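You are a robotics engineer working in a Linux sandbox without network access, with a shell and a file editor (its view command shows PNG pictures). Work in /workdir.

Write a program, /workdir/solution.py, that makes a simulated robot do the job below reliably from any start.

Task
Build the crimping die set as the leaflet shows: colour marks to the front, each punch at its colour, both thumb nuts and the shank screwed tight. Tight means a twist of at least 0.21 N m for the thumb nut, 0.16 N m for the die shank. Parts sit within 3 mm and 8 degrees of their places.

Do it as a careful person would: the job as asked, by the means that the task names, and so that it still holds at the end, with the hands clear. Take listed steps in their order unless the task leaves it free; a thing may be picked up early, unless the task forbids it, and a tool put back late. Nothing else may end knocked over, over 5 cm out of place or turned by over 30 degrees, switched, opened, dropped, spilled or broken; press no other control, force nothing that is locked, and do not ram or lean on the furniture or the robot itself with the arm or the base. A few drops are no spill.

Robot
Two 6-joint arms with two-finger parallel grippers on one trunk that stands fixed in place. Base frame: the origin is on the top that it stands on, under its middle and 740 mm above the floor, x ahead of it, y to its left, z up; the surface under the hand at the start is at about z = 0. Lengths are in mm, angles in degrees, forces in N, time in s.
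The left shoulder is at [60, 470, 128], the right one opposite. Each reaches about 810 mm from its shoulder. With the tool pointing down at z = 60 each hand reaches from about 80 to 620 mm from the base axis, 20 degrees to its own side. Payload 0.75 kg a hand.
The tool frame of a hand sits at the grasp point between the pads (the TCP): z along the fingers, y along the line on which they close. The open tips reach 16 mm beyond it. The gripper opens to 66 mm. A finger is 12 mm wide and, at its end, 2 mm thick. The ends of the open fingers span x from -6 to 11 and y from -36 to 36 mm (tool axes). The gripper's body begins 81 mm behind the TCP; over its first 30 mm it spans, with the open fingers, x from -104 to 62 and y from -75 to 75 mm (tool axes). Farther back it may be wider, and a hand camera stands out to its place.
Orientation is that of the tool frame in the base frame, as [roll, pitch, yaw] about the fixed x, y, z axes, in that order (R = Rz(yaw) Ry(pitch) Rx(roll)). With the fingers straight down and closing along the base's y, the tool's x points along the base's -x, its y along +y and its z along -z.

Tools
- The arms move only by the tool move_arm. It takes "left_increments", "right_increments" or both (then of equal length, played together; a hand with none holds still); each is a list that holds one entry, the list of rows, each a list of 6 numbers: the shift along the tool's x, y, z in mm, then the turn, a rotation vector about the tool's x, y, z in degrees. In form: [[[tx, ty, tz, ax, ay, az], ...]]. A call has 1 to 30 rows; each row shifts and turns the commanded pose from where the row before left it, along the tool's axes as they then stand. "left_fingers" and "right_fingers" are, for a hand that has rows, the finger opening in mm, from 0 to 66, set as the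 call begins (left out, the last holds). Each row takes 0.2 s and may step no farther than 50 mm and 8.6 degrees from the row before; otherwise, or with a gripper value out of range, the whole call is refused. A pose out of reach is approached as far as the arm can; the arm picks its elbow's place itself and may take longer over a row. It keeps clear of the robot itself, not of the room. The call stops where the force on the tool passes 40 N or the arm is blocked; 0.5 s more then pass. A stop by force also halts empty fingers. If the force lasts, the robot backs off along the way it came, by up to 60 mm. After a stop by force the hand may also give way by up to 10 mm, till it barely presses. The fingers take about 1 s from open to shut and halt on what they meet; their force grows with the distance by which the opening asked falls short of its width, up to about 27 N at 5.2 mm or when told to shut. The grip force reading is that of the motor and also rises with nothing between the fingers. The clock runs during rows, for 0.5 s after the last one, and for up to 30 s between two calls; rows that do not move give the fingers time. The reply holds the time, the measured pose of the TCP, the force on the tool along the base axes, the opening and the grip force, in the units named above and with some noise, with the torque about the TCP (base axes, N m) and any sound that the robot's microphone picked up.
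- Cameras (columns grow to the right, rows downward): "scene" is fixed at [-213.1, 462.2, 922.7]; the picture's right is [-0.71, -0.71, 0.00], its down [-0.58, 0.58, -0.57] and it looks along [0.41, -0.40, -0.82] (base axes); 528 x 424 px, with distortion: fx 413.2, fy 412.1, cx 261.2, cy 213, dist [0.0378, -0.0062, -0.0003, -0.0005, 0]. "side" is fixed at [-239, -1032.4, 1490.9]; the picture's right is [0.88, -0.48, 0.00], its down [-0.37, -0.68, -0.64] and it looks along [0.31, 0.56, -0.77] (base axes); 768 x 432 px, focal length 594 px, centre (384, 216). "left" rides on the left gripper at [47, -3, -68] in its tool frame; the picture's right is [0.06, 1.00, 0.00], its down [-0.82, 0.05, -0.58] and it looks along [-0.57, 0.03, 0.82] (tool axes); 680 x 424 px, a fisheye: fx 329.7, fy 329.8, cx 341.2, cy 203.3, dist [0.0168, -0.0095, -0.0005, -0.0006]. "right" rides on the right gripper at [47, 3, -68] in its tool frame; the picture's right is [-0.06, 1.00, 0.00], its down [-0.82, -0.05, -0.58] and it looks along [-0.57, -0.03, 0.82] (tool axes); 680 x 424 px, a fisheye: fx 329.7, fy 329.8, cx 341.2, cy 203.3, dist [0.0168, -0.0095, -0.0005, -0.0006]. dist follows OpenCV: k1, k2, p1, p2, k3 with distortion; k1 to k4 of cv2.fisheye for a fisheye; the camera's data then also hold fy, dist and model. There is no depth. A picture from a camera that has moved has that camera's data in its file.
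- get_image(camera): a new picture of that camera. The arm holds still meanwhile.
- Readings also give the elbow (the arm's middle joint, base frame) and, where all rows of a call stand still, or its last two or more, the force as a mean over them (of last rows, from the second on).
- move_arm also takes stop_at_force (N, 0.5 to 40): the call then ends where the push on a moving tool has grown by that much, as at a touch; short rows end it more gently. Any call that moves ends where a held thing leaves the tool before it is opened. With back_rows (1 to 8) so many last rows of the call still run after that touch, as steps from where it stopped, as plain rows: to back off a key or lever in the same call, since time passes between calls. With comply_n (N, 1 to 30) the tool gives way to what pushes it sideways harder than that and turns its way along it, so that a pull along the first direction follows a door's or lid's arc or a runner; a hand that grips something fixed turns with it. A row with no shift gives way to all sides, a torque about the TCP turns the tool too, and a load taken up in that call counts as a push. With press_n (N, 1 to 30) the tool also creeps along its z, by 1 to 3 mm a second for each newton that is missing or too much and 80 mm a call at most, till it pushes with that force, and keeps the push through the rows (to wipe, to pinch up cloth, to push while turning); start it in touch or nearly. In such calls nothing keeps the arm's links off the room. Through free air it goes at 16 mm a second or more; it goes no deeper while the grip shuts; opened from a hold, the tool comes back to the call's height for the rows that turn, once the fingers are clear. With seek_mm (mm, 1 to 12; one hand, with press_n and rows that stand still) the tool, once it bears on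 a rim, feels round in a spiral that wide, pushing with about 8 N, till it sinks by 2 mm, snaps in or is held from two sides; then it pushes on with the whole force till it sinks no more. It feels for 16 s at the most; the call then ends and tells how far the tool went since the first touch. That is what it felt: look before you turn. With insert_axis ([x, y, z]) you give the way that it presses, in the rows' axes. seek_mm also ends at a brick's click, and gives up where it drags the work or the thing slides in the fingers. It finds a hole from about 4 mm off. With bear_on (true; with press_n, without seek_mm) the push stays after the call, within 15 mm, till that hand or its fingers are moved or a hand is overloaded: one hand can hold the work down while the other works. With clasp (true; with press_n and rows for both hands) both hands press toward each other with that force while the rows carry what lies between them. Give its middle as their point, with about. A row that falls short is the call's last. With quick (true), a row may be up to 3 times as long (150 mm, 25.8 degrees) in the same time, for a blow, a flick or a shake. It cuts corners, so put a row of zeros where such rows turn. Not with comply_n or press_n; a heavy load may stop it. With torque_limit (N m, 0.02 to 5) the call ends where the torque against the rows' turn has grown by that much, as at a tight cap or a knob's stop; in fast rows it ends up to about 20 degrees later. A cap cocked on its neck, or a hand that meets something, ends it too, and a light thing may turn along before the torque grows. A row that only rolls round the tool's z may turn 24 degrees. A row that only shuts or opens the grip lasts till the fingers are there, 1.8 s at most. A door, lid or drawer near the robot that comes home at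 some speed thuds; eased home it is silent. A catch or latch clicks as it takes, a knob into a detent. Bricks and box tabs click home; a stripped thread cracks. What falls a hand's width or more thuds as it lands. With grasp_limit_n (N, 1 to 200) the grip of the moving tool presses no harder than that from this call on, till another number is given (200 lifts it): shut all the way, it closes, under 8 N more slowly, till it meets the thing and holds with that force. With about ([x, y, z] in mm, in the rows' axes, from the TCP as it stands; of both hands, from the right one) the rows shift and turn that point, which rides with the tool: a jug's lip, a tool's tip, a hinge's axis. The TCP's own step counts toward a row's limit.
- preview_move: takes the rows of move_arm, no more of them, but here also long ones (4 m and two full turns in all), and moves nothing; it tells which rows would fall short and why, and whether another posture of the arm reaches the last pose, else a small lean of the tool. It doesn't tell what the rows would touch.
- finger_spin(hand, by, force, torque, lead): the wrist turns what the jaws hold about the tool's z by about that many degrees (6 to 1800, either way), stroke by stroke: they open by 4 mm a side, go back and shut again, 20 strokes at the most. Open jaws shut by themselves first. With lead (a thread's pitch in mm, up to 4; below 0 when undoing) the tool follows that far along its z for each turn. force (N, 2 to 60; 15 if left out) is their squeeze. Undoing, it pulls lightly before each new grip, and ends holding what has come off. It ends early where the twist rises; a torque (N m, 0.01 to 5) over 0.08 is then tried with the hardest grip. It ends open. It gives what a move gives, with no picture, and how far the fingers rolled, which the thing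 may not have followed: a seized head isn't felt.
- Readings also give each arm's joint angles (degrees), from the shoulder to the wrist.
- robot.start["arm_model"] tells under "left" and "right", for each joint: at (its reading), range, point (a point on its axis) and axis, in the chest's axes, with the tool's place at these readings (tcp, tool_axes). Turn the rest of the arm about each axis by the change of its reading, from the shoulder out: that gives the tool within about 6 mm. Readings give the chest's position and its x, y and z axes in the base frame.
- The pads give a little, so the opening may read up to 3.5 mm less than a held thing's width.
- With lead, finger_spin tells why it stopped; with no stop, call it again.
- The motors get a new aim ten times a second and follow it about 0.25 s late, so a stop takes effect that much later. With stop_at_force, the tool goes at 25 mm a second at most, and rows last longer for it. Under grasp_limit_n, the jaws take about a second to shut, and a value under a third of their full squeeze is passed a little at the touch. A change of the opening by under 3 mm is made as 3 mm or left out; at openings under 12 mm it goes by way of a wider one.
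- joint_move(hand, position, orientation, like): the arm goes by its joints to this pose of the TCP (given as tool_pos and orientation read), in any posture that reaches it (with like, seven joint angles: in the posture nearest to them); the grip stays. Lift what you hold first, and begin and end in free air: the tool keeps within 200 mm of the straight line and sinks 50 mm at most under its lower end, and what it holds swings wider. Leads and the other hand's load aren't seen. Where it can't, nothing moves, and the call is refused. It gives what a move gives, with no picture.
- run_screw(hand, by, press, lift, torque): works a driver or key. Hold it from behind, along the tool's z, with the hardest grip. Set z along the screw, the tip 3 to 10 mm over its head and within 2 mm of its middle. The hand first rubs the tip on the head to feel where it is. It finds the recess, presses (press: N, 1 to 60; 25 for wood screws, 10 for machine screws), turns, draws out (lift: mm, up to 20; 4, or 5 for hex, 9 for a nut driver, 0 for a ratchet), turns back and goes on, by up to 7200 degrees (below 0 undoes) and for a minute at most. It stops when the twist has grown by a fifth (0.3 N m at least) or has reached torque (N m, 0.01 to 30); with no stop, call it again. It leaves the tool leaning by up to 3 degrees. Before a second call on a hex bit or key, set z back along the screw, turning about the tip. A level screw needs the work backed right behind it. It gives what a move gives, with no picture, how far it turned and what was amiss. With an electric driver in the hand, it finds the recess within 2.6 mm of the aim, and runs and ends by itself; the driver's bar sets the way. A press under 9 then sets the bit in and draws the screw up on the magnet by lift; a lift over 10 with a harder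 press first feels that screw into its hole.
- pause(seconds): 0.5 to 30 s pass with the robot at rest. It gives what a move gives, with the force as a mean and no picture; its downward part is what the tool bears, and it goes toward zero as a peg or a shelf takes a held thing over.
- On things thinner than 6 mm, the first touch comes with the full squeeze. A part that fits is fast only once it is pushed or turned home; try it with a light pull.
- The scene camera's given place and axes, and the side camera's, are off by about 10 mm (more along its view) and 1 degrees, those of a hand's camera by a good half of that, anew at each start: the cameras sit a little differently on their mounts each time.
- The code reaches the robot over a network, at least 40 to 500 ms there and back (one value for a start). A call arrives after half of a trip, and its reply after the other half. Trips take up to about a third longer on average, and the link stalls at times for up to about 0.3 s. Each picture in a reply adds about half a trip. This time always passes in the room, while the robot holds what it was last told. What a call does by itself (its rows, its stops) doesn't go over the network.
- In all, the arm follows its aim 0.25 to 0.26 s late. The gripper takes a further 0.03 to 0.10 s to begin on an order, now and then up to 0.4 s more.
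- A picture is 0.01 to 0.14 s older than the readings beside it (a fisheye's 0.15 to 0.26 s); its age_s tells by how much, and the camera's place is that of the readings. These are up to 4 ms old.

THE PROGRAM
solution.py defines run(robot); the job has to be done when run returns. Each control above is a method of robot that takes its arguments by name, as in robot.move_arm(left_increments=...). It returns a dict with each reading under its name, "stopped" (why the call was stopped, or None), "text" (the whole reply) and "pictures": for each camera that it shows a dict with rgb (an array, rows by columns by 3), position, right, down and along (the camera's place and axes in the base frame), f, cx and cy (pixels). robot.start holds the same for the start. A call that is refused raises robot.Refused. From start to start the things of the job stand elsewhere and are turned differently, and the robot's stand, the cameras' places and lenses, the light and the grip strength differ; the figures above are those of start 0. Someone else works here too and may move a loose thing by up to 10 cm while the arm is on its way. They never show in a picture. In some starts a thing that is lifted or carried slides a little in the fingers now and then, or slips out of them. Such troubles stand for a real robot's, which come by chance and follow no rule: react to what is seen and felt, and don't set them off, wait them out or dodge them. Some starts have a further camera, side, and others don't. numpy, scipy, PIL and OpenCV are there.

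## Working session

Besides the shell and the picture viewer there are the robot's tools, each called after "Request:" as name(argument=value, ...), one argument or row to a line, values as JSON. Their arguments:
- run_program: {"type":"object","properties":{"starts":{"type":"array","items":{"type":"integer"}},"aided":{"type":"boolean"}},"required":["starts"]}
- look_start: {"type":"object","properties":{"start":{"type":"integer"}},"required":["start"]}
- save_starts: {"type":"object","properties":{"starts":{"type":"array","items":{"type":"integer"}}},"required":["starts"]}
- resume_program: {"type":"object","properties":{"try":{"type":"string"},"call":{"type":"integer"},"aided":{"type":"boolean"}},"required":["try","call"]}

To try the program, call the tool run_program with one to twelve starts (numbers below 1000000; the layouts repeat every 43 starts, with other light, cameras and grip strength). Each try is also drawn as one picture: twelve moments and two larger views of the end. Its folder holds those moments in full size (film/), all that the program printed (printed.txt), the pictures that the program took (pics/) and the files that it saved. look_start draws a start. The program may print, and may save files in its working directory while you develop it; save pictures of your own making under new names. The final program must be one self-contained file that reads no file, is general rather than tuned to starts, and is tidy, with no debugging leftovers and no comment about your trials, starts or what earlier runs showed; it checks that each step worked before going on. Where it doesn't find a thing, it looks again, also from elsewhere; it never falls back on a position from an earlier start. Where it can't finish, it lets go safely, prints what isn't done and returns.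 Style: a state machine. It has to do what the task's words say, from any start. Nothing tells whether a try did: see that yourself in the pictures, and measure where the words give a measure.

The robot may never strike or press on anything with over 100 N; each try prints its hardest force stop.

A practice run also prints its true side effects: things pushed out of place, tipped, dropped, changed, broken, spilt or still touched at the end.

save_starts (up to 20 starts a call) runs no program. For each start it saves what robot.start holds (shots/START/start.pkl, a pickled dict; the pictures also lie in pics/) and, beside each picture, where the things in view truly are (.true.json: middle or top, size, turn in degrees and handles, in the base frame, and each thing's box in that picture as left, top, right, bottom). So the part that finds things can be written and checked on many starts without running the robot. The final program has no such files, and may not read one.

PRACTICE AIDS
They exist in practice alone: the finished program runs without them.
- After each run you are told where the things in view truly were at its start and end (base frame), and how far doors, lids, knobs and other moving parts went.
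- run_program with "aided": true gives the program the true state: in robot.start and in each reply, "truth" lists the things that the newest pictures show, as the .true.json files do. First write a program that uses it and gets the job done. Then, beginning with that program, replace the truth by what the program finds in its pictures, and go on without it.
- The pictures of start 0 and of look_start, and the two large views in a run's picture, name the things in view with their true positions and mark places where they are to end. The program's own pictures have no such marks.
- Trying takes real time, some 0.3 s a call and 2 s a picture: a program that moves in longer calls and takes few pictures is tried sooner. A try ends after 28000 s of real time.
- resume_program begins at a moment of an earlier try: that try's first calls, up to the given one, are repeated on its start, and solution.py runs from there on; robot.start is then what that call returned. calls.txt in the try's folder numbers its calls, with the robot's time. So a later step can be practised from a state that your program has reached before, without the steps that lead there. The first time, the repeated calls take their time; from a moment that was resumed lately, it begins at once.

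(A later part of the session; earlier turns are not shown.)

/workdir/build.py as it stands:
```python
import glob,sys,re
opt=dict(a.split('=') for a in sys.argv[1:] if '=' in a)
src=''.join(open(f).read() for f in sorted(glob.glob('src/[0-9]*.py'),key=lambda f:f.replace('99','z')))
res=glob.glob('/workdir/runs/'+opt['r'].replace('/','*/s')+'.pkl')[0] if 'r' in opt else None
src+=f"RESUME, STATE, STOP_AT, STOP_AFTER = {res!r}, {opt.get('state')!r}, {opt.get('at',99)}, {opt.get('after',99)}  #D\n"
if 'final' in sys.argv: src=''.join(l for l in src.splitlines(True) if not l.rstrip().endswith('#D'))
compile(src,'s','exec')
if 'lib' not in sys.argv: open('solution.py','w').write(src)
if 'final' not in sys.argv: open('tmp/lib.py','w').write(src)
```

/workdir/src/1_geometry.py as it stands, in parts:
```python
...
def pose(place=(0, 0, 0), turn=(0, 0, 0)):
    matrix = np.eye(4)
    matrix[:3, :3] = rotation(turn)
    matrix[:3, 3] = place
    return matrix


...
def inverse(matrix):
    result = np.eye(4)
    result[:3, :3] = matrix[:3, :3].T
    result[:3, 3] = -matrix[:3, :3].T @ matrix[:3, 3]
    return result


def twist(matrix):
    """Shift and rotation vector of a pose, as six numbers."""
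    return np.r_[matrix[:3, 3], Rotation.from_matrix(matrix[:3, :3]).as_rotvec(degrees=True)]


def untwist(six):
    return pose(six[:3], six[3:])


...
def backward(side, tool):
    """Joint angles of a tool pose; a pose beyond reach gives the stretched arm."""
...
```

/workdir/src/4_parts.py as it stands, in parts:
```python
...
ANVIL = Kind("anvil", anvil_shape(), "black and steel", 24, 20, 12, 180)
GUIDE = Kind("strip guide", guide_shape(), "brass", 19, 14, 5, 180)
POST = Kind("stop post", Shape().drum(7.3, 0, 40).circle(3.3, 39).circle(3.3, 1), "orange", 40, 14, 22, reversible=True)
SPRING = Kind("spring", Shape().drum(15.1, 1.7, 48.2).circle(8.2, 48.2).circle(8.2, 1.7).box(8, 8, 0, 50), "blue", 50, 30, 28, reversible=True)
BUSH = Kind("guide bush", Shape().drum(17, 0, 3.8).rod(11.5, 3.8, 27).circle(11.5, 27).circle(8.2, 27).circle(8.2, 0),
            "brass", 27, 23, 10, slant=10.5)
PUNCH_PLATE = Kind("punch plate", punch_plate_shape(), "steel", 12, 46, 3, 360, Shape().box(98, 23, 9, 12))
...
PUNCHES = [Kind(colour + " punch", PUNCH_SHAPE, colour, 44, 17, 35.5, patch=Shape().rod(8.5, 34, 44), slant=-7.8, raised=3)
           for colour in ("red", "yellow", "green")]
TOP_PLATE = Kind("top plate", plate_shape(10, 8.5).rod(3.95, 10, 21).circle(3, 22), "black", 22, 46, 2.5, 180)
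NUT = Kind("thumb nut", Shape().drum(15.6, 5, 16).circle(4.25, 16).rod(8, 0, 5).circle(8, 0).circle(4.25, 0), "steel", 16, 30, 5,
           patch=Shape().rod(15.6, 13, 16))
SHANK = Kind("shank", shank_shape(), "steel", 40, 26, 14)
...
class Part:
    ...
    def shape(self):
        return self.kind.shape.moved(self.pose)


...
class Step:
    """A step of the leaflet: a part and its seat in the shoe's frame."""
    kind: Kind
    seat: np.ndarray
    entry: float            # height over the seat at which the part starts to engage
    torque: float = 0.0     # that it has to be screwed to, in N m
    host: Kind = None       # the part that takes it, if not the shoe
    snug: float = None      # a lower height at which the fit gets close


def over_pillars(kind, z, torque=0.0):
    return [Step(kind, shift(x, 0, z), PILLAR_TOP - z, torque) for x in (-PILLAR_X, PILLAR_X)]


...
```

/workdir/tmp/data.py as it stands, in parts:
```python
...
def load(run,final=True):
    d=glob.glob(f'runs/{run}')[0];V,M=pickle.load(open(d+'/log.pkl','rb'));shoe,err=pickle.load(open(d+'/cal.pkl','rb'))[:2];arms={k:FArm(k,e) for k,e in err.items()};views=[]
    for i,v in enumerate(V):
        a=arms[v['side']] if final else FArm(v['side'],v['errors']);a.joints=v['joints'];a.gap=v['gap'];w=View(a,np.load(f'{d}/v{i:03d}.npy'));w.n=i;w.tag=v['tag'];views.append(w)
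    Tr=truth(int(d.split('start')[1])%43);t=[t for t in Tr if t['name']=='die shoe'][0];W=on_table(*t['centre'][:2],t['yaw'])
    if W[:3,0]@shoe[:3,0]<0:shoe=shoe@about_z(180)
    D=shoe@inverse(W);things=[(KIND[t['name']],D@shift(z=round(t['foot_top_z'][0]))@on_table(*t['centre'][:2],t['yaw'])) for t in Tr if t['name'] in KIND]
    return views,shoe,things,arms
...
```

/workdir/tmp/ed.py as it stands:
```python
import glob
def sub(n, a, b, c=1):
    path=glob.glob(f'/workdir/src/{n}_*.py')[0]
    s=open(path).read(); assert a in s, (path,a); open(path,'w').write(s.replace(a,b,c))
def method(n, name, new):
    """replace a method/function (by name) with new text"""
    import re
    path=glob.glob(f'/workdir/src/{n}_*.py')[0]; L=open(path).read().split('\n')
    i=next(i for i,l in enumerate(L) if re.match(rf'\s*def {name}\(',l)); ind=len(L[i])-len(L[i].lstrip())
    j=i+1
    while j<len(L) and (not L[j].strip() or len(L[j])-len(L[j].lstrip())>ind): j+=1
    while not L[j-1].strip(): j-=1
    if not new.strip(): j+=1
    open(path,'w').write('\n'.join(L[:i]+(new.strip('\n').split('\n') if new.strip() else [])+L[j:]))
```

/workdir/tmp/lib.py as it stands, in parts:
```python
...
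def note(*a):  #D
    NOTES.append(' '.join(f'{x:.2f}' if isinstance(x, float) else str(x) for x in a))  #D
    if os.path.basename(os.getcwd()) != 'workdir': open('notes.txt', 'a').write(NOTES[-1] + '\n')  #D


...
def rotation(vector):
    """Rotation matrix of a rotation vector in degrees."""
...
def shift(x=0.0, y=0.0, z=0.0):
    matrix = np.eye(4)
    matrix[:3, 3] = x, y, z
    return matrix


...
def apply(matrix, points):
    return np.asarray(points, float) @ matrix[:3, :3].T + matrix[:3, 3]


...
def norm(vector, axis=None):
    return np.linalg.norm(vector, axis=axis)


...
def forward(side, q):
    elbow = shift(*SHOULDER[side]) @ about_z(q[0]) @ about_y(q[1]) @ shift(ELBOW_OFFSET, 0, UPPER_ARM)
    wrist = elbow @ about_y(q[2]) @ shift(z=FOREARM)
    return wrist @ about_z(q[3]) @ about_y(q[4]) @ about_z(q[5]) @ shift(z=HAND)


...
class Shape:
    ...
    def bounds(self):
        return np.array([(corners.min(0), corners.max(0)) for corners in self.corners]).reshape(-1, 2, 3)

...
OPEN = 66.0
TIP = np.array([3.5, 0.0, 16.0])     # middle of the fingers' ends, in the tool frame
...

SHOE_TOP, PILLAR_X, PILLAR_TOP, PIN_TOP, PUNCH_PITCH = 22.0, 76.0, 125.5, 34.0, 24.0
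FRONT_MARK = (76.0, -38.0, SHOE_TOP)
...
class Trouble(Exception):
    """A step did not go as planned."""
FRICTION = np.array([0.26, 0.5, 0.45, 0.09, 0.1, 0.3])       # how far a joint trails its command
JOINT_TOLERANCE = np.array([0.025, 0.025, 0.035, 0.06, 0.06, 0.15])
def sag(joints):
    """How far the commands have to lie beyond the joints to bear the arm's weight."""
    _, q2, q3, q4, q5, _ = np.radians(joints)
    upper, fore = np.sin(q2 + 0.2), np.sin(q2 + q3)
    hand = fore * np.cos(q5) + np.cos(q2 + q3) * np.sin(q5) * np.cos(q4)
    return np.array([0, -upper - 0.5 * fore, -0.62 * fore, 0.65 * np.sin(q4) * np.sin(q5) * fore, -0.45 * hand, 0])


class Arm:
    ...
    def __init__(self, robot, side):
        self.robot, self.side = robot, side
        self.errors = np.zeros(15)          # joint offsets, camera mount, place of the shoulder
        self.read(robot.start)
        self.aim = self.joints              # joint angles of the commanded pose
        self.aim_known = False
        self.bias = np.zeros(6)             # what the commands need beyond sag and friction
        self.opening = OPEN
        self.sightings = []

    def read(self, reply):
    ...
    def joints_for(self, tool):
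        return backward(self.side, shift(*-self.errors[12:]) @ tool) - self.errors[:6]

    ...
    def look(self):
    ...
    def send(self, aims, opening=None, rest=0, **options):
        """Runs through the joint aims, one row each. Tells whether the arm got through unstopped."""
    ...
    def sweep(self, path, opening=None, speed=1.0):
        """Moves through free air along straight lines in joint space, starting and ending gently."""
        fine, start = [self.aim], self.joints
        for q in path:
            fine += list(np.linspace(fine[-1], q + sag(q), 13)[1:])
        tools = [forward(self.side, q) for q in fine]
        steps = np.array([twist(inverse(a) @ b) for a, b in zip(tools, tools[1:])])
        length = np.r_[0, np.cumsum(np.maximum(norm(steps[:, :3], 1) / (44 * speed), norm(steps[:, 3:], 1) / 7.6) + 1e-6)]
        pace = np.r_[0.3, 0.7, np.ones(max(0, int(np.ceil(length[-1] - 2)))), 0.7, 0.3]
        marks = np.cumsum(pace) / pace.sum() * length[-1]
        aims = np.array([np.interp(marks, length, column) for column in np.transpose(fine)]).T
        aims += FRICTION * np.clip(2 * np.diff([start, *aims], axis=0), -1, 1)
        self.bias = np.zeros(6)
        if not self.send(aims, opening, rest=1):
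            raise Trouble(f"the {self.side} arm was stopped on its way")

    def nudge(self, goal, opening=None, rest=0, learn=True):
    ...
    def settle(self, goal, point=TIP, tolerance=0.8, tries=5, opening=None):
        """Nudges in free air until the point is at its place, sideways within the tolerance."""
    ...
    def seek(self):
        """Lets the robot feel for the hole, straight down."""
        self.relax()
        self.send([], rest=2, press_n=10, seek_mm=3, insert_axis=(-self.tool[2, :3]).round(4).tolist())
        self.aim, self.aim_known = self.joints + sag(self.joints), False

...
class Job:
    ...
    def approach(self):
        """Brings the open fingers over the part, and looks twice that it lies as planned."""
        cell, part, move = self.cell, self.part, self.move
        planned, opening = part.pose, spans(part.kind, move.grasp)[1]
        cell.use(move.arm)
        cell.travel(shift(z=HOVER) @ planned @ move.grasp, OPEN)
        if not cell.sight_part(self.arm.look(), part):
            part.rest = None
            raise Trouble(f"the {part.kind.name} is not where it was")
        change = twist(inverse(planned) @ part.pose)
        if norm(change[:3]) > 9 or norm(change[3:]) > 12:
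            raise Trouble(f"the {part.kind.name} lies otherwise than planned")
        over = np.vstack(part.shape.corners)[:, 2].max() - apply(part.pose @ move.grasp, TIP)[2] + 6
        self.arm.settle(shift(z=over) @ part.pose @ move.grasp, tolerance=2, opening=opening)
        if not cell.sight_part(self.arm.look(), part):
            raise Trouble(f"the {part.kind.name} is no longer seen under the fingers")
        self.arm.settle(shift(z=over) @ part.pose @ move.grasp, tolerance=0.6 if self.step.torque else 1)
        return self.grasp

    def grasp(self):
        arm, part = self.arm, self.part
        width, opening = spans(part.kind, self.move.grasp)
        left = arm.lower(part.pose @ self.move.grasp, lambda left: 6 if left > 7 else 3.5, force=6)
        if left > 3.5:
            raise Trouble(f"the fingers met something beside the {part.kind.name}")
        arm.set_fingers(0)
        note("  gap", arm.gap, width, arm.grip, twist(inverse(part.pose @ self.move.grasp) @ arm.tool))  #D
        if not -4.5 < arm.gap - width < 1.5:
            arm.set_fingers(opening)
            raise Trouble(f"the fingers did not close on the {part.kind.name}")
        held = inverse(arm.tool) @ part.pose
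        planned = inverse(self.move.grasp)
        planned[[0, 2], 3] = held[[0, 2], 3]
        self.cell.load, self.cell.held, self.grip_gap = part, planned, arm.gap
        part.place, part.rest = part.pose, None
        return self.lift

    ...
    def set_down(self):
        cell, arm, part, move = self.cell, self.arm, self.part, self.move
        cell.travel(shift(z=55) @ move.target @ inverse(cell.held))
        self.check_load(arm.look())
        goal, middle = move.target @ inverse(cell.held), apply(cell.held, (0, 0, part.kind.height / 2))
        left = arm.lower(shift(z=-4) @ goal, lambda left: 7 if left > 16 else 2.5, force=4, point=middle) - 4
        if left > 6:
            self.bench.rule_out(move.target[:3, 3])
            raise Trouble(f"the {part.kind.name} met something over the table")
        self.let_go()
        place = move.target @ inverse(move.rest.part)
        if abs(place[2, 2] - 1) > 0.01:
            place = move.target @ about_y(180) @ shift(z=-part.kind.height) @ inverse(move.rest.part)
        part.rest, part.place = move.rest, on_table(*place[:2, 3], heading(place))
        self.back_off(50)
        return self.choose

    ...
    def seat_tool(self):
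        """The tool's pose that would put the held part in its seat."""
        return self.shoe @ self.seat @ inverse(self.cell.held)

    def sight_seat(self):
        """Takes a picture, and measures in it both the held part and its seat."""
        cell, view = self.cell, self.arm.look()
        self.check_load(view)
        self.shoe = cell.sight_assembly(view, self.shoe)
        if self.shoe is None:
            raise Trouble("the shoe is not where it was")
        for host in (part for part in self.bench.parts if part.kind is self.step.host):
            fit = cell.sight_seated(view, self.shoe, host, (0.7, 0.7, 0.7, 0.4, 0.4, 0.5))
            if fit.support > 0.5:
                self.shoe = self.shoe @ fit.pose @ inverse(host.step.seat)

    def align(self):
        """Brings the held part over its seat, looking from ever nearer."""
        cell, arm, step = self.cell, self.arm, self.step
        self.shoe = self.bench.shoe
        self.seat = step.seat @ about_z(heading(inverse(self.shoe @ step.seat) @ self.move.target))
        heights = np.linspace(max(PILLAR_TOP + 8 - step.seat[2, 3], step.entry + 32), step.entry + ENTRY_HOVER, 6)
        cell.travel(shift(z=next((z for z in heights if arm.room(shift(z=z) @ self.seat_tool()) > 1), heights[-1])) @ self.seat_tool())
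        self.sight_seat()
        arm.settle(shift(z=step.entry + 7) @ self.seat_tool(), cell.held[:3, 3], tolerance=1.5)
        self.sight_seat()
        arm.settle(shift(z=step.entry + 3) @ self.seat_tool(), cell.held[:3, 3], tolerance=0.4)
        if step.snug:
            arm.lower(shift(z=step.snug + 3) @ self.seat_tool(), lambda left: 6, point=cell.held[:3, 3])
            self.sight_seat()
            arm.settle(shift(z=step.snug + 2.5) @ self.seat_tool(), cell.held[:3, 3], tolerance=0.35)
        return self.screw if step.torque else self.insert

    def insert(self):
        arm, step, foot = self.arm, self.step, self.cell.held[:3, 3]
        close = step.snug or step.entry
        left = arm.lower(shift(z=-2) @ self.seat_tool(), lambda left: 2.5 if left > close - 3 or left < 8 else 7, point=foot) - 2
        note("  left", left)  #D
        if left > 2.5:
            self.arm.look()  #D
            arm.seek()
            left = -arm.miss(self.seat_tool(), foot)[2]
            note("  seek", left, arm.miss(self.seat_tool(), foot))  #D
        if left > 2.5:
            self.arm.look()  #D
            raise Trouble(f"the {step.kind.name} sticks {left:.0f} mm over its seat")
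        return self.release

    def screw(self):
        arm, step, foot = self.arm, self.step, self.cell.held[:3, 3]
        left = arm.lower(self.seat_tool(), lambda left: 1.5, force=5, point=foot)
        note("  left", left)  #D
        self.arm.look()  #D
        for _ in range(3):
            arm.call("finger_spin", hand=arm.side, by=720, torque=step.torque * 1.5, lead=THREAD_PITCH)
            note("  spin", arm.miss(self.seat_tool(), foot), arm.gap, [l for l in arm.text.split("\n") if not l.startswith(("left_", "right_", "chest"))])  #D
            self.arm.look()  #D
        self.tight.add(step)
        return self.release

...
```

View /workdir/tmp/a.png

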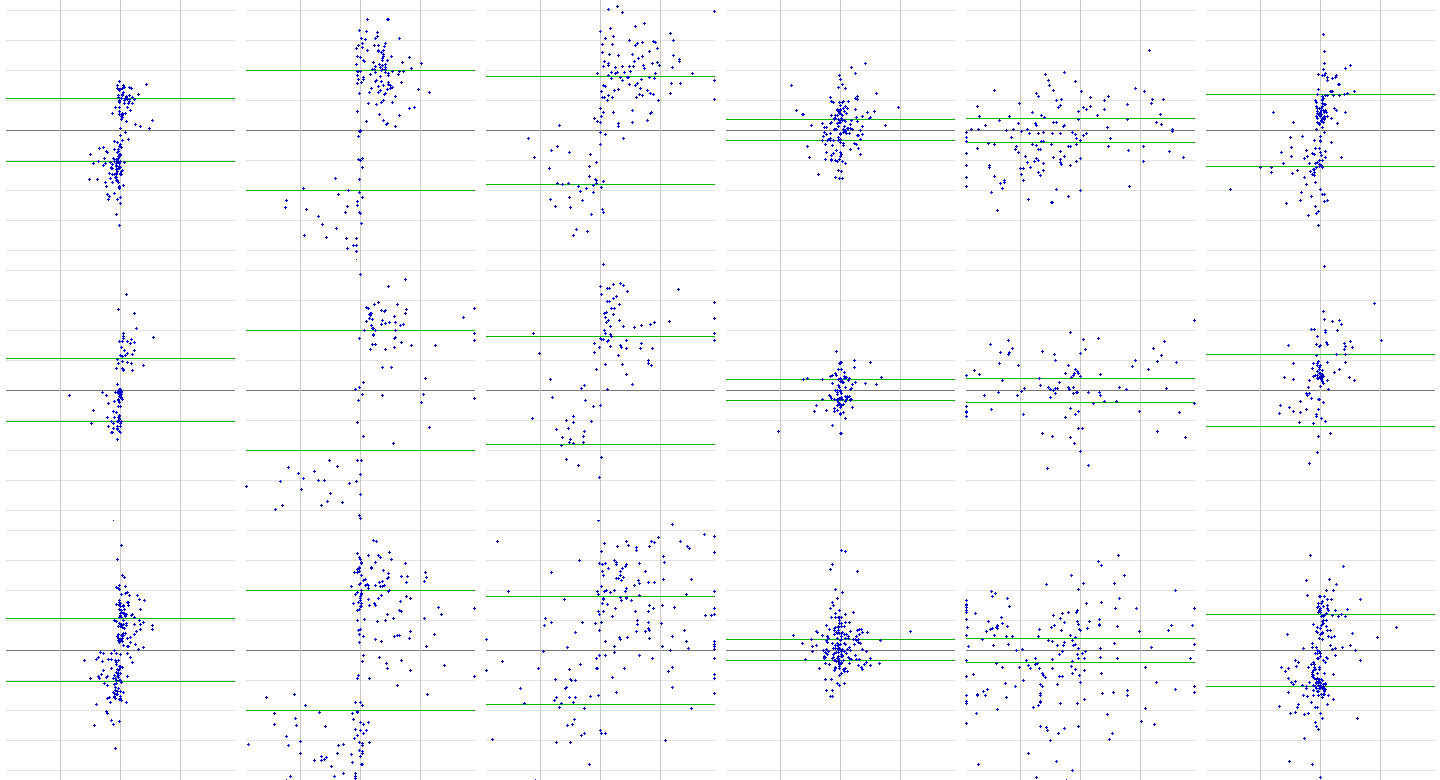

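```bash
cd /workdir && cat > tmp/mv2.py <<'EOF'
import sys,glob; sys.path.insert(0,'tmp')
from lib import *
np.set_printoptions(precision=2)
for run in ('014_start0','014_start2'):
    M=pickle.load(open(glob.glob(f'runs/{run}*')[0]+'/log.pkl','rb'))[1]
    d=[b[4]-b[2] for a,b in zip(M,M[1:]) if a[0]==b[0] and np.allclose(a[3],b[3]) and a[6]>b[6]+3]
    print('drift while closing',np.std(d,0),len(d))
    for j in range(6):
        X=[]
        for a,b,c in zip(M,M[1:],M[2:]):
            if a[0]==b[0]==c[0] and c[9] and max(b[8],c[8])<=2 and all(abs(m[5][2])<4 and abs((m[4]-m[2])[j])>0.08 for m in(a,b,c)):
                X.append([(m[3]-m[4]-sag(m[4]))[j]-np.sign((m[4]-m[2])[j])*FRICTION[j] for m in(a,b,c)]+[np.sign((c[4]-c[2])[j])])
        X=np.array(X)
        if len(X)>8:
            w=np.linalg.lstsq(np.c_[X[:,:2],X[:,3]],X[:,2],rcond=None)[0];print(j,len(X),'sd %.2f'%X[:,2].std(),'gain1 %.2f'%(X[:,2]-X[:,1]).std(),w,'%.2f'%(X[:,2]-np.c_[X[:,:2],X[:,3]]@w).std())
M=pickle.load(open('runs/014_start0/log.pkl','rb'))[1]
i=[k for k,m in enumerate(M) if m[1]>542.5][0]
for m in M[i:i+14]: print(m[4]-m[2],m[3]-m[4]-sag(m[4]))
EOF
python tmp/mv2.py
```

```text
drift while closing [0.05 0.07 0.19 0.06 0.25 0.1 ] 14
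0 19 sd 0.13 gain1 0.13 [-0.16  0.93 -0.08] 0.09
1 89 sd 0.24 gain1 0.17 [ 0.03  0.82 -0.05] 0.16
2 105 sd 0.24 gain1 0.27 [ 0.11  0.39 -0.02] 0.22
3 47 sd 0.17 gain1 0.22 [-0.36  0.73 -0.13] 0.14
4 139 sd 0.25 gain1 0.27 [ 0.19  0.37 -0.03] 0.22
5 38 sd 0.21 gain1 0.32 [ 0.1   0.36 -0.1 ] 0.19
drift while closing [0.12 0.16 0.2  0.15 0.25 0.22] 11
0 15 sd 0.16 gain1 0.13 [-0.15  0.93 -0.1 ] 0.08
1 63 sd 0.40 gain1 0.47 [ 0.28  0.42 -0.07] 0.32
2 116 sd 0.57 gain1 0.51 [ 0.17  0.56 -0.1 ] 0.43
3 59 sd 0.19 gain1 0.21 [-0.08  0.88 -0.14] 0.14
4 145 sd 0.38 gain1 0.38 [ 0.13  0.49 -0.03] 0.32
5 42 sd 0.38 gain1 0.47 [ 0.03  0.6  -0.22] 0.31
[-0.12  0.15  0.19  0.14 -0.72 -0.08] [ 0.13  0.22  0.48  0.24 -0.13 -0.64]
[-0.04 -0.41  0.5   0.3  -0.32 -0.64] [ 0.37 -0.4   0.49 -0.16 -0.24 -0.19]
[ 0.54  0.83  0.05 -0.73 -0.26  0.57] [ 0.08  0.18  0.53  0.16 -0.22  0.32]
[-0.19  0.11  1.23  0.25 -1.47  0.08] [-0.58  0.07  0.74  0.47 -0.52 -0.54]
[-0.44  0.39  1.33  0.51 -1.89 -0.6 ] [-0.28  0.08  0.59  0.11 -0.3  -0.28]
[ 0.19  0.44  0.95 -0.15 -1.33  0.21] [ 0.35  0.05  0.68 -0.24 -0.45  0.32]
[ 0.16  0.16  1.34 -0.29 -1.9   0.06] [ 0.29  0.31  0.39 -0.09 -0.1   0.26]
[-0.01  0.91  0.56  0.05 -0.94  0.01] [-0.28  0.18  0.53  0.23 -0.32 -0.49]
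[ 0.01  0.59  0.88 -0.01 -1.38 -0.03] [-0.37  0.03  0.74  0.45 -0.67 -0.79]
[-0.02  0.32  1.23  0.19 -2.04 -0.55] [-0.44  0.13  0.62  0.52 -0.47 -0.61]
[-0.26  0.59  0.92  0.46 -1.51 -0.47] [-0.24  0.28  0.47  0.15 -0.29 -0.14]
[ 0.15  0.69  0.89 -0.14 -1.52  0.17] [ 0.35  0.4   0.29 -0.21 -0.11  0.32]
[ 0.06  0.7   0.84 -0.08 -1.57  0.06] [ 0.37  0.56  0.14 -0.25  0.04  0.51]
[ 0.1   1.17  0.37 -0.12 -0.94  0.22] [ 0.27  0.32  0.41 -0.13 -0.42  0.29]
```

```bash
cd /workdir && cat > tmp/mv3.py <<'EOF'
import sys,glob; sys.path.insert(0,'tmp')
from lib import *
np.set_printoptions(precision=2)
M=pickle.load(open('runs/014_start0/log.pkl','rb'))[1]
i=[k for k,m in enumerate(M) if m[1]>542.5][0]
def d(s,a,b):
    A,B=forward(s,a),forward(s,b);r=Rotation.from_matrix(A[:3,:3]@B[:3,:3].T).as_rotvec(degrees=True)
    Z=rotation((0,0,-b[0]));return np.r_[Z@(A[:3,3]-B[:3,3]),Z@r]
for p,m in zip(M[i-4:i+16],M[i-3:i+17]): print('cmd',d(m[0],m[3],p[3]),'moved',d(m[0],m[4],m[2]),'lag',d(m[0],m[3],m[4]),m[5])
EOF
python tmp/mv3.py | sed 's/  */ /g'; sed -n '380,383p' runs/014_start0/calls.txt; ls runs/014_start0 | grep -v '^[sv][0-9]'
```

```text
cmd [-3.29 -0.03 -1.35 0.12 -0.58 -0.69] moved [ 1.96 0.19 1.3 -0.13 -0.88 0.04] lag [ 0.16 0.54 5.12 0.3 -1.33 -0.25] [2.3 4.1 1.7]
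cmd [-2.26 -2.06 -0.66 0.17 0.36 -0.56] moved [-2.02 0.13 -0.6 0.09 0.03 -0.08] lag [-0.09 -1.65 5.07 0.37 -1. -0.73] [2.5 4. 0.2]
cmd [ 5.26 -0.52 0.54 0.08 0.23 -0.16] moved [-0.28 -0.73 -1.9 0.07 0.44 -0.37] lag [ 5.45 -1.47 7.51 0.37 -1.21 -0.53] [-1.5 -2.5 -4. ]
cmd [-2.57 2.76 -7.39 -0.12 0.34 1.13] moved [ 1.71 -0.18 -1.4 0.12 -0.38 -0.1 ] lag [ 1.19 1.5 1.52 0.15 -0.48 0.7 ] [ 1.1 -0.1 0.3]
cmd [-1.61 0.67 2.4 -0.13 -0.96 0.39] moved [-1.47 0.77 -0.6 0.18 -0.26 0.52] lag [ 1.05 1.39 4.52 -0.16 -1.19 0.58] [1.3 3. 0.7]
cmd [ 1.25 -0.16 -7.4 -0.22 1.31 -0.73] moved [ 1.1 0.28 -4.3 -0.62 0.64 0.13] lag [ 1.21 0.94 1.42 0.22 -0.52 -0.29] [ 0.3 -0.2 0.1]
cmd [-0.63 -2.47 -7.07 0.4 -0.36 -0.28] moved [-0.71 -0.17 -6.6 0.25 -0.13 -0.37] lag [ 1.3 -1.36 0.95 0.37 -0.75 -0.2 ] [-0.5 0.7 0.7]
cmd [ 0.2 -0.31 -7.53 0.07 -0.11 0.09] moved [ 0.26 -0.66 -8.2 0.37 -0.2 -0.05] lag [ 1.25 -1. 1.62 0.07 -0.66 -0.06] [0.4 1.3 1.7]
cmd [-0.18 2.39 -7.02 -0.36 -0. 0.12] moved [-0.11 0.4 -6.7 -0.12 0.07 -0.02] lag [ 1.2 0.99 1.3 -0.16 -0.73 0.08] [0.6 0.6 2. ]
cmd [ 0.01 0.02 -7. -0.15 -0.08 0.11] moved [-0.35 -0.2 -7.1 -0.29 -0.41 0.13] lag [ 1.56 1.2 1.4 -0.03 -0.41 0.05] [1.8 0.7 0.6]
cmd [ 0.39 -1.79 -6.98 0.21 0.3 -0.01] moved [ 0.31 0.06 -7. 0.04 0.54 -0.07] lag [ 1.65 -0.65 1.41 0.14 -0.64 0.11] [-0.2 0.8 0.5]
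cmd [ 0.04 0.12 -7.02 0.11 -0.22 0.1 ] moved [-0.09 -0.05 -6.9 -0.03 0.1 -0. ] lag [ 1.77 -0.48 1.3 0.29 -0.95 0.21] [-0.6 0.3 1. ]
cmd [ 0.12 0.17 -7. 0.14 -0.31 0.1 ] moved [ 0.16 0.32 -7. 0.06 -0.51 0.38] lag [ 1.73 -0.64 1.3 0.38 -0.76 -0.07] [-0.5 0.5 1.5]
cmd [-0.06 -0.21 -7. 0.06 0.19 -0.16] moved [-0.17 -0.1 -6.9 0.31 -0.01 -0.05] lag [ 1.84 -0.74 1.2 0.12 -0.56 -0.19] [0.1 0.4 1.3]
cmd [ 0.01 2.15 -7.02 -0.37 0.2 0.29] moved [-0.24 0.21 -7.2 -0.12 0.06 -0.02] lag [ 2.1 1.19 1.37 -0.12 -0.42 0.12] [ 1.8 -0.1 0.6]
cmd [ 0.33 -0.09 -7.01 -0.09 0.13 -0.15] moved [ 0.05 -0.09 -6.9 -0.09 -0.03 -0.02] lag [ 2.38 1.19 1.26 -0.12 -0.26 -0.01] [ 1. -0.2 1.2]
cmd [ 0.28 -0.11 -7.03 -0.02 0.16 -0.04] moved [ 0.17 0.1 -7.1 -0.09 0.6 -0.08] lag [ 2.49 0.98 1.33 -0.06 -0.7 0.03] [ 0. -1.1 1. ]
cmd [ 0.13 -1.81 -7.02 0.09 -0.44 -0.1 ] moved [-0.1 0.17 -7.2 0.06 -0.51 -0.12] lag [ 2.72 -1. 1.51 -0.03 -0.64 0.04] [-0.3 0.2 1.8]
cmd [ 0.19 -0.35 -7.02 0.04 0.07 0.09] moved [ 0.1 -0.17 -7.2 0.06 0.12 0.02] lag [ 2.81 -1.18 1.69 -0.05 -0.69 0.11] [-0.6 -0.3 1.4]
cmd [ 0.1 -0.07 -2.51 -0.02 -0.05 -0.02] moved [ 0.14 -0.04 -2.8 0.09 0.03 0.02] lag [ 2.78 -1.2 1.97 -0.16 -0.77 0.07] [-0.3 0.3 2.1]
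380 542.6 s move_arm
381 543.4 s move_arm
382 544.2 s move_arm
383 545.0 s move_arm
cal.pkl
calls.txt
film
film.png
log.pkl
notes.txt
pics
printed.txt
solution.py
```

```bash
cd /workdir && ls runs/014_start0/pics | head -4; cat runs/014_start0/pics/$(ls runs/014_start0/pics | grep json | sed -n 12p) | tr -d ' \n'; echo; cp solution.py tmp/sol_keep.py; cat > solution.py <<'EOF'
import numpy as np
np.set_printoptions(precision=3,suppress=True,linewidth=200)
def run(robot):
    robot.move_arm(right_increments=[[[5,5,5,2,3,4]]*3]); robot.pause(seconds=2)
    R=[robot.pause(seconds=0.5) for _ in range(16)]
    for k in ('right_tool_pos','right_orientation','right_joint angles','right_elbow'):
        a=np.array([r[k] for r in R]);print(k,a[0].tolist(),a.std(0))
    P=[robot.get_image(camera='right') for _ in range(5)]
    print(list(P[0].keys()), P[0]['text'][:300])
    for k in ('position','right','down','along'):
        a=np.array([p['pictures']['right'][k] for p in P]);print(k,a[0].tolist(),a.std(0)*(1 if k=='position' else 57.3))
EOF
```

```text
000_left.json
000_left.png
000_right.json
000_right.png
{"position":[134.5,-250.6,346.6],"right":[0.5983,-0.801,-0.0176],"down":[-0.7345,-0.5572,0.3873],"along":[-0.32,-0.2188,-0.9218],"f":329.7,"cx":341.2,"cy":203.3,"fy":329.8,"dist":[0.0168,-0.0095,-0.0005,-0.0006],"model":"fisheye","age_s":0.167}
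```

Request:
resume_program(
  try="014_start0",
  call=1,
)

```text
start 0: the program ran to its end; ended at 23 s after 23 calls; force stops 0; side effects: none; picture: runs/015_start0/film.png
truly, at the start (base frame, mm): die shoe middle [256.0, -182.0, 63.0], turned 32.0 degrees; anvil middle [321.0, 69.0, 12.0], turned -99.0 degrees; strip guide middle [160.0, 179.0, 10.0], turned 76.0 degrees; stop post middle [390.0, -26.0, 20.0], turned -41.0 degrees; die spring middle [373.0, 17.0, 25.0], turned 176.0 degrees; guide bush middle [350.0, 225.0, 14.0], turned -38.0 degrees; strip guide middle [523.0, 363.0, 10.0], turned 151.0 degrees; stop post middle [410.0, 280.0, 20.0], turned -51.0 degrees; die spring middle [128.0, 361.0, 25.0], turned -56.0 degrees; guide bush middle [275.0, 180.0, 14.0], turned 179.0 degrees; punch plate middle [461.0, -14.0, 6.0], turned 84.0 degrees; wire punch middle [268.0, -435.0, 26.0], turned -104.0 degrees; sleeve punch middle [288.0, -354.0, 26.0], turned -104.0 degrees; trim punch middle [278.0, -394.0, 26.0], turned -104.0 degrees; top plate middle [211.0, -20.0, 11.0], turned -179.0 degrees; thumb nut middle [445.0, -241.0, 8.0], turned -76.0 degrees
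truly, at the end (base frame, mm): die shoe middle [256.0, -182.0, 63.0], turned 32.0 degrees; anvil middle [321.0, 69.0, 12.0], turned -99.0 degrees; strip guide middle [160.0, 179.0, 10.0], turned 76.0 degrees; stop post middle [390.0, -26.0, 20.0], turned -41.0 degrees; die spring middle [373.0, 17.0, 25.0], turned 176.0 degrees; guide bush middle [350.0, 225.0, 14.0], turned -38.0 degrees; strip guide middle [523.0, 363.0, 10.0], turned 151.0 degrees; stop post middle [410.0, 280.0, 20.0], turned -51.0 degrees; die spring middle [128.0, 361.0, 25.0], turned -56.0 degrees; guide bush middle [275.0, 180.0, 14.0], turned 179.0 degrees; punch plate middle [461.0, -14.0, 6.0], turned 84.0 degrees; wire punch middle [268.0, -435.0, 26.0], turned -104.0 degrees; sleeve punch middle [288.0, -354.0, 26.0], turned -104.0 degrees; trim punch middle [278.0, -394.0, 26.0], turned -104.0 degrees; top plate middle [211.0, -20.0, 11.0], turned -179.0 degrees; thumb nut middle [445.0, -241.0, 8.0], turned -76.0 degrees
right_tool_pos [377.5, -456.0, 187.2] [0.452 0.124 0.223]
right_orientation [-172.7, -9.4, 167.8] [0.033 0.061 0.   ]
right_joint angles [5.1, 0.0, 0.0, 98.7, -4.1, 92.4, 16.9] [0.033 0.039 0.    0.094 0.039 0.048 0.05 ]
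right_elbow [118.8, -464.9, 428.0] [0.603 0.093 0.   ]
['stopped', 'text', 'taken', 'pictures'] taken
position [347.0, -435.6, 262.9] [0.049 0.    0.   ]
right [0.247, 0.96, -0.1323] [0. 0. 0.]
down [0.8832, -0.1669, 0.4382] [0. 0. 0.]
along [0.3987, -0.2251, -0.8891] [0. 0. 0.]
```

```bash
cd /workdir && cat src/1_geometry.py > solution.py && cat >> solution.py <<'EOF'
def run(robot):
    np.set_printoptions(precision=2,suppress=True,linewidth=200)
    def both(r):
        turn = Rotation.from_euler("xyz", r["right_orientation"], degrees=True).as_rotvec(degrees=True)
        T=pose(r["right_tool_pos"], turn);q=np.delete(r['right_joint angles'],2)
        return T,twist(inverse(forward('right',q))@T)
    D=[];E=[];C=[];H=[]
    for i in range(12):
        T,d=both(robot.move_arm(right_increments=[[[0,0,3*(i<8),0,0,0]]]));D.append(d)
        p=robot.get_image(camera='right')['pictures']['right'];c=np.eye(4);c[:3]=np.array([p['right'],p['down'],p['along'],p['position']]).T
        U,e=both(robot.pause(seconds=0.5));E.append(e)
        C.append(np.r_[twist(inverse(T)@c),twist(inverse(U)@c)]);H.append(twist(inverse(T)@U))
    print('move: pose-joints',np.mean(D,0),np.std(D,0));print('pause',np.mean(E,0),np.std(E,0));print('cam',np.std(C,0));print('move->pause',np.std(H,0),np.std(H[8:],0))
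EOF
```

```text
(no output)
```

Request:
resume_program(
  try="014_start0",
  call=1,
)

```text
start 0: the program ran to its end; ended at 25 s after 36 calls; force stops 0; side effects: none; picture: runs/016_start0/film.png
truly, at the start (base frame, mm): die shoe middle [256.0, -182.0, 63.0], turned 32.0 degrees; anvil middle [321.0, 69.0, 12.0], turned -99.0 degrees; strip guide middle [160.0, 179.0, 10.0], turned 76.0 degrees; stop post middle [390.0, -26.0, 20.0], turned -41.0 degrees; die spring middle [373.0, 17.0, 25.0], turned 176.0 degrees; guide bush middle [350.0, 225.0, 14.0], turned -38.0 degrees; strip guide middle [523.0, 363.0, 10.0], turned 151.0 degrees; stop post middle [410.0, 280.0, 20.0], turned -51.0 degrees; die spring middle [128.0, 361.0, 25.0], turned -56.0 degrees; guide bush middle [275.0, 180.0, 14.0], turned 179.0 degrees; punch plate middle [461.0, -14.0, 6.0], turned 84.0 degrees; wire punch middle [268.0, -435.0, 26.0], turned -104.0 degrees; sleeve punch middle [288.0, -354.0, 26.0], turned -104.0 degrees; trim punch middle [278.0, -394.0, 26.0], turned -104.0 degrees; top plate middle [211.0, -20.0, 11.0], turned -179.0 degrees; thumb nut middle [445.0, -241.0, 8.0], turned -76.0 degrees
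truly, at the end (base frame, mm): die shoe middle [256.0, -182.0, 63.0], turned 32.0 degrees; anvil middle [321.0, 69.0, 12.0], turned -99.0 degrees; strip guide middle [160.0, 179.0, 10.0], turned 76.0 degrees; stop post middle [390.0, -26.0, 20.0], turned -41.0 degrees; die spring middle [373.0, 17.0, 25.0], turned 176.0 degrees; guide bush middle [350.0, 225.0, 14.0], turned -38.0 degrees; strip guide middle [523.0, 363.0, 10.0], turned 151.0 degrees; stop post middle [410.0, 280.0, 20.0], turned -51.0 degrees; die spring middle [128.0, 361.0, 25.0], turned -56.0 degrees; guide bush middle [275.0, 180.0, 14.0], turned 179.0 degrees; punch plate middle [461.0, -14.0, 6.0], turned 84.0 degrees; wire punch middle [268.0, -435.0, 26.0], turned -104.0 degrees; sleeve punch middle [288.0, -354.0, 26.0], turned -104.0 degrees; trim punch middle [278.0, -394.0, 26.0], turned -104.0 degrees; top plate middle [211.0, -20.0, 11.0], turned -179.0 degrees; thumb nut middle [445.0, -241.0, 8.0], turned -76.0 degrees
move: pose-joints [ 0.28  0.16 -0.02  0.01 -0.06 -0.04] [0.14 0.13 0.24 0.   0.05 0.05]
pause [ 0.17  0.11 -0.04  0.01 -0.08 -0.04] [0.2  0.12 0.18 0.   0.04 0.05]
cam [0.13 0.17 0.16 0.02 0.02 0.01 0.19 0.14 0.18 0.05 0.04 0.01]
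move->pause [0.18 0.15 0.31 0.   0.06 0.  ] [0.04 0.22 0.07 0.   0.05 0.  ]
```

```bash
cd /workdir && cat src/1_geometry.py > solution.py && cat >> solution.py <<'EOF'
def run(robot):
    np.set_printoptions(precision=2,suppress=True,linewidth=200)
    def both(r):
        turn = Rotation.from_euler("xyz", r["right_orientation"], degrees=True).as_rotvec(degrees=True)
        T=pose(r["right_tool_pos"], turn);q=np.delete(r['right_joint angles'],2)
        return T,q
    q=np.array([55,0,110,0,70,20.]);A=forward('right',q)
    robot.joint_move(hand='right',position=A[:3,3].tolist(),orientation=Rotation.from_matrix(A[:3,:3]).as_euler("xyz", degrees=True).tolist(),like=np.insert(q,2,0).tolist())
    for i in range(14):
        row=[0,0,3*(i<11),0,0,0];A=A@untwist(np.array(row,float))
        r=robot.move_arm(right_increments=[[row]]);T,q=both(r)
        print(twist(inverse(T)@A),backward('right',A)-q,backward('right',T)-q)
EOF
```

```text
(no output)
```

Request:
resume_program(
  try="014_start0",
  call=1,
)

```text
start 0: the program ran to its end; ended at 14 s after 15 calls; force stops 0; side effects: none; picture: runs/017_start0/film.png
truly, at the start (base frame, mm): die shoe middle [256.0, -182.0, 63.0], turned 32.0 degrees; anvil middle [321.0, 69.0, 12.0], turned -99.0 degrees; strip guide middle [160.0, 179.0, 10.0], turned 76.0 degrees; stop post middle [390.0, -26.0, 20.0], turned -41.0 degrees; die spring middle [373.0, 17.0, 25.0], turned 176.0 degrees; guide bush middle [350.0, 225.0, 14.0], turned -38.0 degrees; strip guide middle [523.0, 363.0, 10.0], turned 151.0 degrees; stop post middle [410.0, 280.0, 20.0], turned -51.0 degrees; die spring middle [128.0, 361.0, 25.0], turned -56.0 degrees; guide bush middle [275.0, 180.0, 14.0], turned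 179.0 degrees; punch plate middle [461.0, -14.0, 6.0], turned 84.0 degrees; wire punch middle [268.0, -435.0, 26.0], turned -104.0 degrees; sleeve punch middle [288.0, -354.0, 26.0], turned -104.0 degrees; trim punch middle [278.0, -394.0, 26.0], turned -104.0 degrees; top plate middle [211.0, -20.0, 11.0], turned -179.0 degrees; thumb nut middle [445.0, -241.0, 8.0], turned -76.0 degrees
truly, at the end (base frame, mm): die shoe middle [256.0, -182.0, 63.0], turned 32.0 degrees; anvil middle [321.0, 69.0, 12.0], turned -99.0 degrees; strip guide middle [160.0, 179.0, 10.0], turned 76.0 degrees; stop post middle [390.0, -26.0, 20.0], turned -41.0 degrees; die spring middle [373.0, 17.0, 25.0], turned 176.0 degrees; guide bush middle [350.0, 225.0, 14.0], turned -38.0 degrees; strip guide middle [523.0, 363.0, 10.0], turned 151.0 degrees; stop post middle [410.0, 280.0, 20.0], turned -51.0 degrees; die spring middle [128.0, 361.0, 25.0], turned -56.0 degrees; guide bush middle [275.0, 180.0, 14.0], turned 179.0 degrees; punch plate middle [461.0, -14.0, 6.0], turned 84.0 degrees; wire punch middle [268.0, -435.0, 26.0], turned -104.0 degrees; sleeve punch middle [288.0, -354.0, 26.0], turned -104.0 degrees; trim punch middle [278.0, -394.0, 26.0], turned -104.0 degrees; top plate middle [211.0, -20.0, 11.0], turned -179.0 degrees; thumb nut middle [445.0, -241.0, 8.0], turned -76.0 degrees
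[-0.43  1.13 -1.85 -0.   -0.4   0.1 ] [ 0.2  -0.4  -0.03 -0.1  -0.17  0.4 ] [-0.03 -0.19  0.09  0.04 -0.12  0.02]
[-0.17  0.94 -1.55 -0.   -0.4   0.1 ] [ 0.2  -0.4   0.14 -0.1  -0.14  0.4 ] [-0.02 -0.15  0.15  0.04 -0.02  0.03]
[-0.32  0.96 -1.45 -0.   -0.3   0.1 ] [ 0.2  -0.29 -0.   -0.1  -0.11  0.4 ] [ 0.01 -0.13  0.09  0.01 -0.08  0.07]
[-0.77  1.26 -1.25 -0.   -0.3   0.1 ] [ 0.2  -0.18 -0.05 -0.1  -0.17  0.4 ] [-0.01 -0.12  0.14  0.01 -0.14  0.04]
[-1.07  1.17 -1.45 -0.   -0.4   0.1 ] [ 0.2  -0.16 -0.1  -0.1  -0.14  0.4 ] [-0.   -0.07  0.09  0.05 -0.05  0.04]
[-0.51  1.07 -1.45 -0.   -0.3   0.1 ] [ 0.2  -0.23 -0.05 -0.1  -0.11  0.4 ] [ 0.   -0.1   0.08  0.01 -0.1   0.06]
[-0.9   1.28 -2.15 -0.   -0.4   0.1 ] [ 0.2  -0.3  -0.11 -0.1  -0.08  0.4 ] [-0.03 -0.13  0.12  0.05 -0.11  0.01]
[-0.6   1.37 -1.85 -0.   -0.4   0.1 ] [ 0.2  -0.27 -0.08 -0.1  -0.05  0.4 ] [-0.06 -0.07  0.07  0.05 -0.01 -0.02]
[-0.14  0.72 -1.74 -0.   -0.3   0.1 ] [ 0.2  -0.33  0.05 -0.1  -0.02  0.4 ] [ 0.04 -0.08  0.11  0.01 -0.04  0.09]
[-0.7   0.82 -1.55 -0.   -0.3   0.1 ] [ 0.2  -0.28 -0.03 -0.1  -0.09  0.4 ] [ 0.05 -0.15  0.13  0.01 -0.1   0.1 ]
[-0.64  0.73 -1.15 -0.   -0.3   0.1 ] [ 0.2  -0.23  0.09 -0.1  -0.16  0.4 ] [ 0.06 -0.11  0.18  0.01 -0.09  0.11]
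[-0.7   0.82 -1.35 -0.   -0.4   0.1 ] [ 0.2  -0.23 -0.01 -0.1  -0.16  0.4 ] [ 0.03 -0.05  0.05  0.05 -0.02  0.07]
[-0.84  0.84 -1.45 -0.   -0.4   0.1 ] [ 0.2  -0.23 -0.01 -0.1  -0.16  0.4 ] [ 0.04 -0.07  0.09  0.05 -0.05  0.07]
[-0.89  0.92 -1.55 -0.   -0.4   0.1 ] [ 0.2  -0.33 -0.01 -0.1  -0.16  0.4 ] [ 0.03 -0.17  0.12  0.05 -0.07  0.06]
```

```bash
cd /workdir && python - <<'EOF'
import sys; sys.path.insert(0,'tmp')
from ed import *
sub(5,"        self.opening = OPEN\n","        self.friction = FRICTION\n        self.direction = np.zeros(6)        # in which each joint last turned\n        self.opening = OPEN\n")
sub(5,'''        aims += FRICTION * np.clip(2 * np.diff([start, *aims], axis=0), -1, 1)
        self.bias = np.zeros(6)
        if not self.send(aims, opening, rest=1):
            raise Trouble(f"the {self.side} arm was stopped on its way")
''','''        directions = np.clip(4 * np.diff([start, *aims], axis=0), -1, 1)
        if not self.send(aims + self.friction * directions, opening, rest=1):
            raise Trouble(f"the {self.side} arm was stopped on its way")
        self.bias, self.direction = 0.5 * np.clip(path[-1] - self.joints, -0.6, 0.6), np.zeros(6)
''')
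method(5,'nudge','''
    def nudge(self, goal, opening=None):
        """One straight move toward the goal that allows for the joints' friction, and learns from what is still missing."""
        start, end = self.tool, self.joints_for(goal)
        way = twist(inverse(start) @ goal)
        rows = 1 + int(np.ceil(max(norm(way[:3]) / 12, norm(way[3:]) / 3.5)))
        direction = np.sign(end - self.joints) * (abs(end - self.joints) > JOINT_TOLERANCE)
        path = [self.joints_for(start @ untwist(way * (1 - left ** 2))) for left in np.linspace(1, 0, rows + 1)[1:]]
        aims = [np.where(direction != 0, q + sag(q) + self.bias + direction * self.friction, self.aim) for q in path]
        if not self.send(aims, opening):
            raise Trouble(f"the {self.side} arm was stopped")
        missing, turned = abs(direction) * (end - self.joints), direction * self.direction < 0
        if abs(self.force[2]) < 5:
            self.friction = np.clip(self.friction + 0.15 * turned * direction * missing, 0.4 * FRICTION, 2 * FRICTION)
        self.bias = np.clip(self.bias + (0.75 - 0.15 * turned) * missing, -3, 3)
        self.direction = np.where(direction != 0, direction, self.direction)
''')
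method(5,'miss','''
    def miss(self, goal, points=TIP):
        """How far points of the tool are from where the goal would put them: sideways at the most, and over it."""
        off = np.atleast_2d(apply(self.tool, points) - apply(goal, points))
        return norm(off[:, :2], 1).max(), off[:, 2].mean()
''')
method(5,'settle','''
    def close_in(self, goal, points=TIP, tolerance=1.0, opening=None):
        """Comes down to the goal through free air in ever shorter steps, until the points are within the tolerance."""
        trace = []  #D
        for height in (4, 1.5, 0.6, 0.2, -0.2, -0.5, -0.8, -1.0):
            aside, over = self.miss(goal, points)
            if over < 2 and aside < tolerance and opening in (None, self.opening):
                break
            if height < over or height < 1:
                self.nudge(shift(z=np.clip(over - 0.3, -1, height)) @ goal, opening)
                trace.append("%.1f/%.1f" % self.miss(goal, points))  #D
        note("   close", *trace)  #D
''')
method(5,'lower','''
    def lower(self, goal, steps, force=8.0, points=TIP, guided=-np.inf):
        """Goes down the goal's vertical until it is there or bears on something; gives the height that is left.

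        steps gives the step for a height. Below the height guided, the tool keeps to the line that it is led along.
        """
        free, bias, stalls = [], self.bias, 0
        trace = []  #D
        while (left := self.miss(goal, points)[1]) > 0.5:
            step = min(steps(left), left)
            self.nudge(shift(z=-step) @ self.tool if left < guided else shift(z=left - step) @ goal)
            gone = left - self.miss(goal, points)[1]
            push = self.force[2] - np.median(free[-4:] or [1.0])
            trace.append("%.1f/%.1f" % self.miss(goal, points) + f":{self.force[2]:.0f}")  #D
            if gone > 0.6 * step and push < force:
                free.append(self.force[2])
                bias, stalls = self.bias, 0
            else:
                stalls += 1
                if push > 2 * force or (gone < 0.5 * step and push > force) or stalls > 4:
                    break
        note("   lower", *trace)  #D
        self.bias = bias
        return self.miss(goal, points)[1]
''')
sub(9,'self.arm.settle(shift(z=over) @ part.pose @ move.grasp, tolerance=2, opening=opening)','self.arm.close_in(shift(z=over + 3) @ part.pose @ move.grasp, tolerance=2, opening=opening)')
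sub(9,'self.arm.settle(shift(z=over) @ part.pose @ move.grasp, tolerance=0.6 if self.step.torque else 1)','self.arm.close_in(shift(z=over) @ part.pose @ move.grasp)')
sub(9,'apply(part.pose @ move.grasp, TIP)[2] + 6','apply(part.pose @ move.grasp, TIP)[2] + 4')
sub(9,'lambda left: 6 if left > 7 else 3.5, force=6','lambda left: 6 if left > 7 else 2.5, force=6')
sub(9,'force=4, point=middle','force=4, points=middle')
sub(9,'''        arm.settle(shift(z=step.entry + 7) @ self.seat_tool(), cell.held[:3, 3], tolerance=1.5)
        self.sight_seat()
        arm.settle(shift(z=step.entry + 3) @ self.seat_tool(), cell.held[:3, 3], tolerance=0.4)
        if step.snug:
            arm.lower(shift(z=step.snug + 3) @ self.seat_tool(), lambda left: 6, point=cell.held[:3, 3])
            self.sight_seat()
            arm.settle(shift(z=step.snug + 2.5) @ self.seat_tool(), cell.held[:3, 3], tolerance=0.35)
        return''','''        arm.close_in(shift(z=step.entry + 6) @ self.seat_tool(), self.feet(), tolerance=1.5)
        if step.snug < step.entry:
            arm.lower(shift(z=step.snug + 6) @ self.seat_tool(), lambda left: 7, points=self.feet())
        self.sight_seat()
        arm.close_in(shift(z=step.snug + 2) @ self.seat_tool(), self.feet(), tolerance=0.45)
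        return''')
sub(9,'''    def sight_seat(''','''    def feet(self):
        """Points of the held part that have to be right for it to go in, in the tool frame."""
        reach = 0.75 * self.part.kind.shape.bounds[:, 1, 0].max() * bool(self.part.kind.period)
        return apply(self.cell.held, [(-reach, 0, 0), (reach, 0, 0)])

    def sight_seat(''')
method(9,'insert','''
    def insert(self):
        arm, step, feet = self.arm, self.step, self.feet()
        left = arm.lower(shift(z=-3) @ self.seat_tool(), lambda left: 2 if left > step.snug else 3 if left < 11 else 7,
                         points=feet, guided=step.snug - 3) - 3
        note("  left", left)  #D
        if left > 3:
            self.arm.look()  #D
            arm.seek()
            left = arm.miss(self.seat_tool(), feet)[1]
            note("  seek", *arm.miss(self.seat_tool(), feet))  #D
        if left > 3:
            self.arm.look()  #D
            raise Trouble(f"the {step.kind.name} sticks {left:.0f} mm over its seat")
        return self.release
''')
sub(9,'arm, step, foot = self.arm, self.step, self.cell.held[:3, 3]','arm, step, foot = self.arm, self.step, self.feet()')
sub(9,'force=5, point=foot','force=5, points=foot')
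sub(9,'note("  spin", arm.miss','note("  spin", *arm.miss')
sub(4,'''    torque: float = 0.0     # that it has to be screwed to, in N m
    host: Kind = None       # the part that takes it, if not the shoe
    snug: float = None      # a lower height at which the fit gets close
''','''    snug: float             # height at which the fit gets close
    torque: float = 0.0     # that it has to be screwed to, in N m
    host: Kind = None       # the part that takes it, if not the shoe
''')
s=open('src/4_parts.py').read();i=s.index('def over_pillars')
s=s[:i]+'''def over_pillars(kind, z, snug, torque=0.0):
    return [Step(kind, shift(x, 0, z), PILLAR_TOP - z, snug - z, torque) for x in (-PILLAR_X, PILLAR_X)]


STEPS = [
    Step(ANVIL, shift(0, 0, SHOE_TOP), 6, 6),
    *(Step(GUIDE, shift(0, y, SHOE_TOP), 12, 12) for y in (-38, 38)),
    *(Step(POST, shift(x, 0, SHOE_TOP), 12, 12) for x in (-48, 48)),
    *over_pillars(SPRING, SHOE_TOP, PILLAR_SHOULDER),
    *over_pillars(BUSH, 72, PILLAR_SHOULDER),
    Step(PUNCH_PLATE, shift(0, 0, 76), PILLAR_TOP - 76, 23),
    *(Step(kind, shift(x, 0, 54), 34, 34, host=PUNCH_PLATE) for kind, x in zip(PUNCHES, (-PUNCH_PITCH, 0, PUNCH_PITCH))),
    Step(TOP_PLATE, shift(0, 0, 99), PILLAR_TOP - 99, PILLAR_SHOULDER - 99),
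    *over_pillars(NUT, 109, PILLAR_TOP, torque=0.21),
    Step(SHANK, shift(0, 0, 109), 12, 12, torque=0.16, host=TOP_PLATE),
]


'''
open('src/4_parts.py','w').write(s)
sub(2,'SHOE_TOP, PILLAR_X, PILLAR_TOP, PIN_TOP, PUNCH_PITCH = 22.0, 76.0, 125.5, 34.0, 24.0','SHOE_TOP, PIN_TOP, PUNCH_PITCH = 22.0, 34.0, 24.0\nPILLAR_X, PILLAR_SHOULDER, PILLAR_TOP = 76.0, 106.0, 125.5')
sub(9,'        note("  gap", arm.gap,','        note("  gap", arm.friction * 10, arm.gap,')
EOF
python build.py after=3
```

```text
(no output)
```

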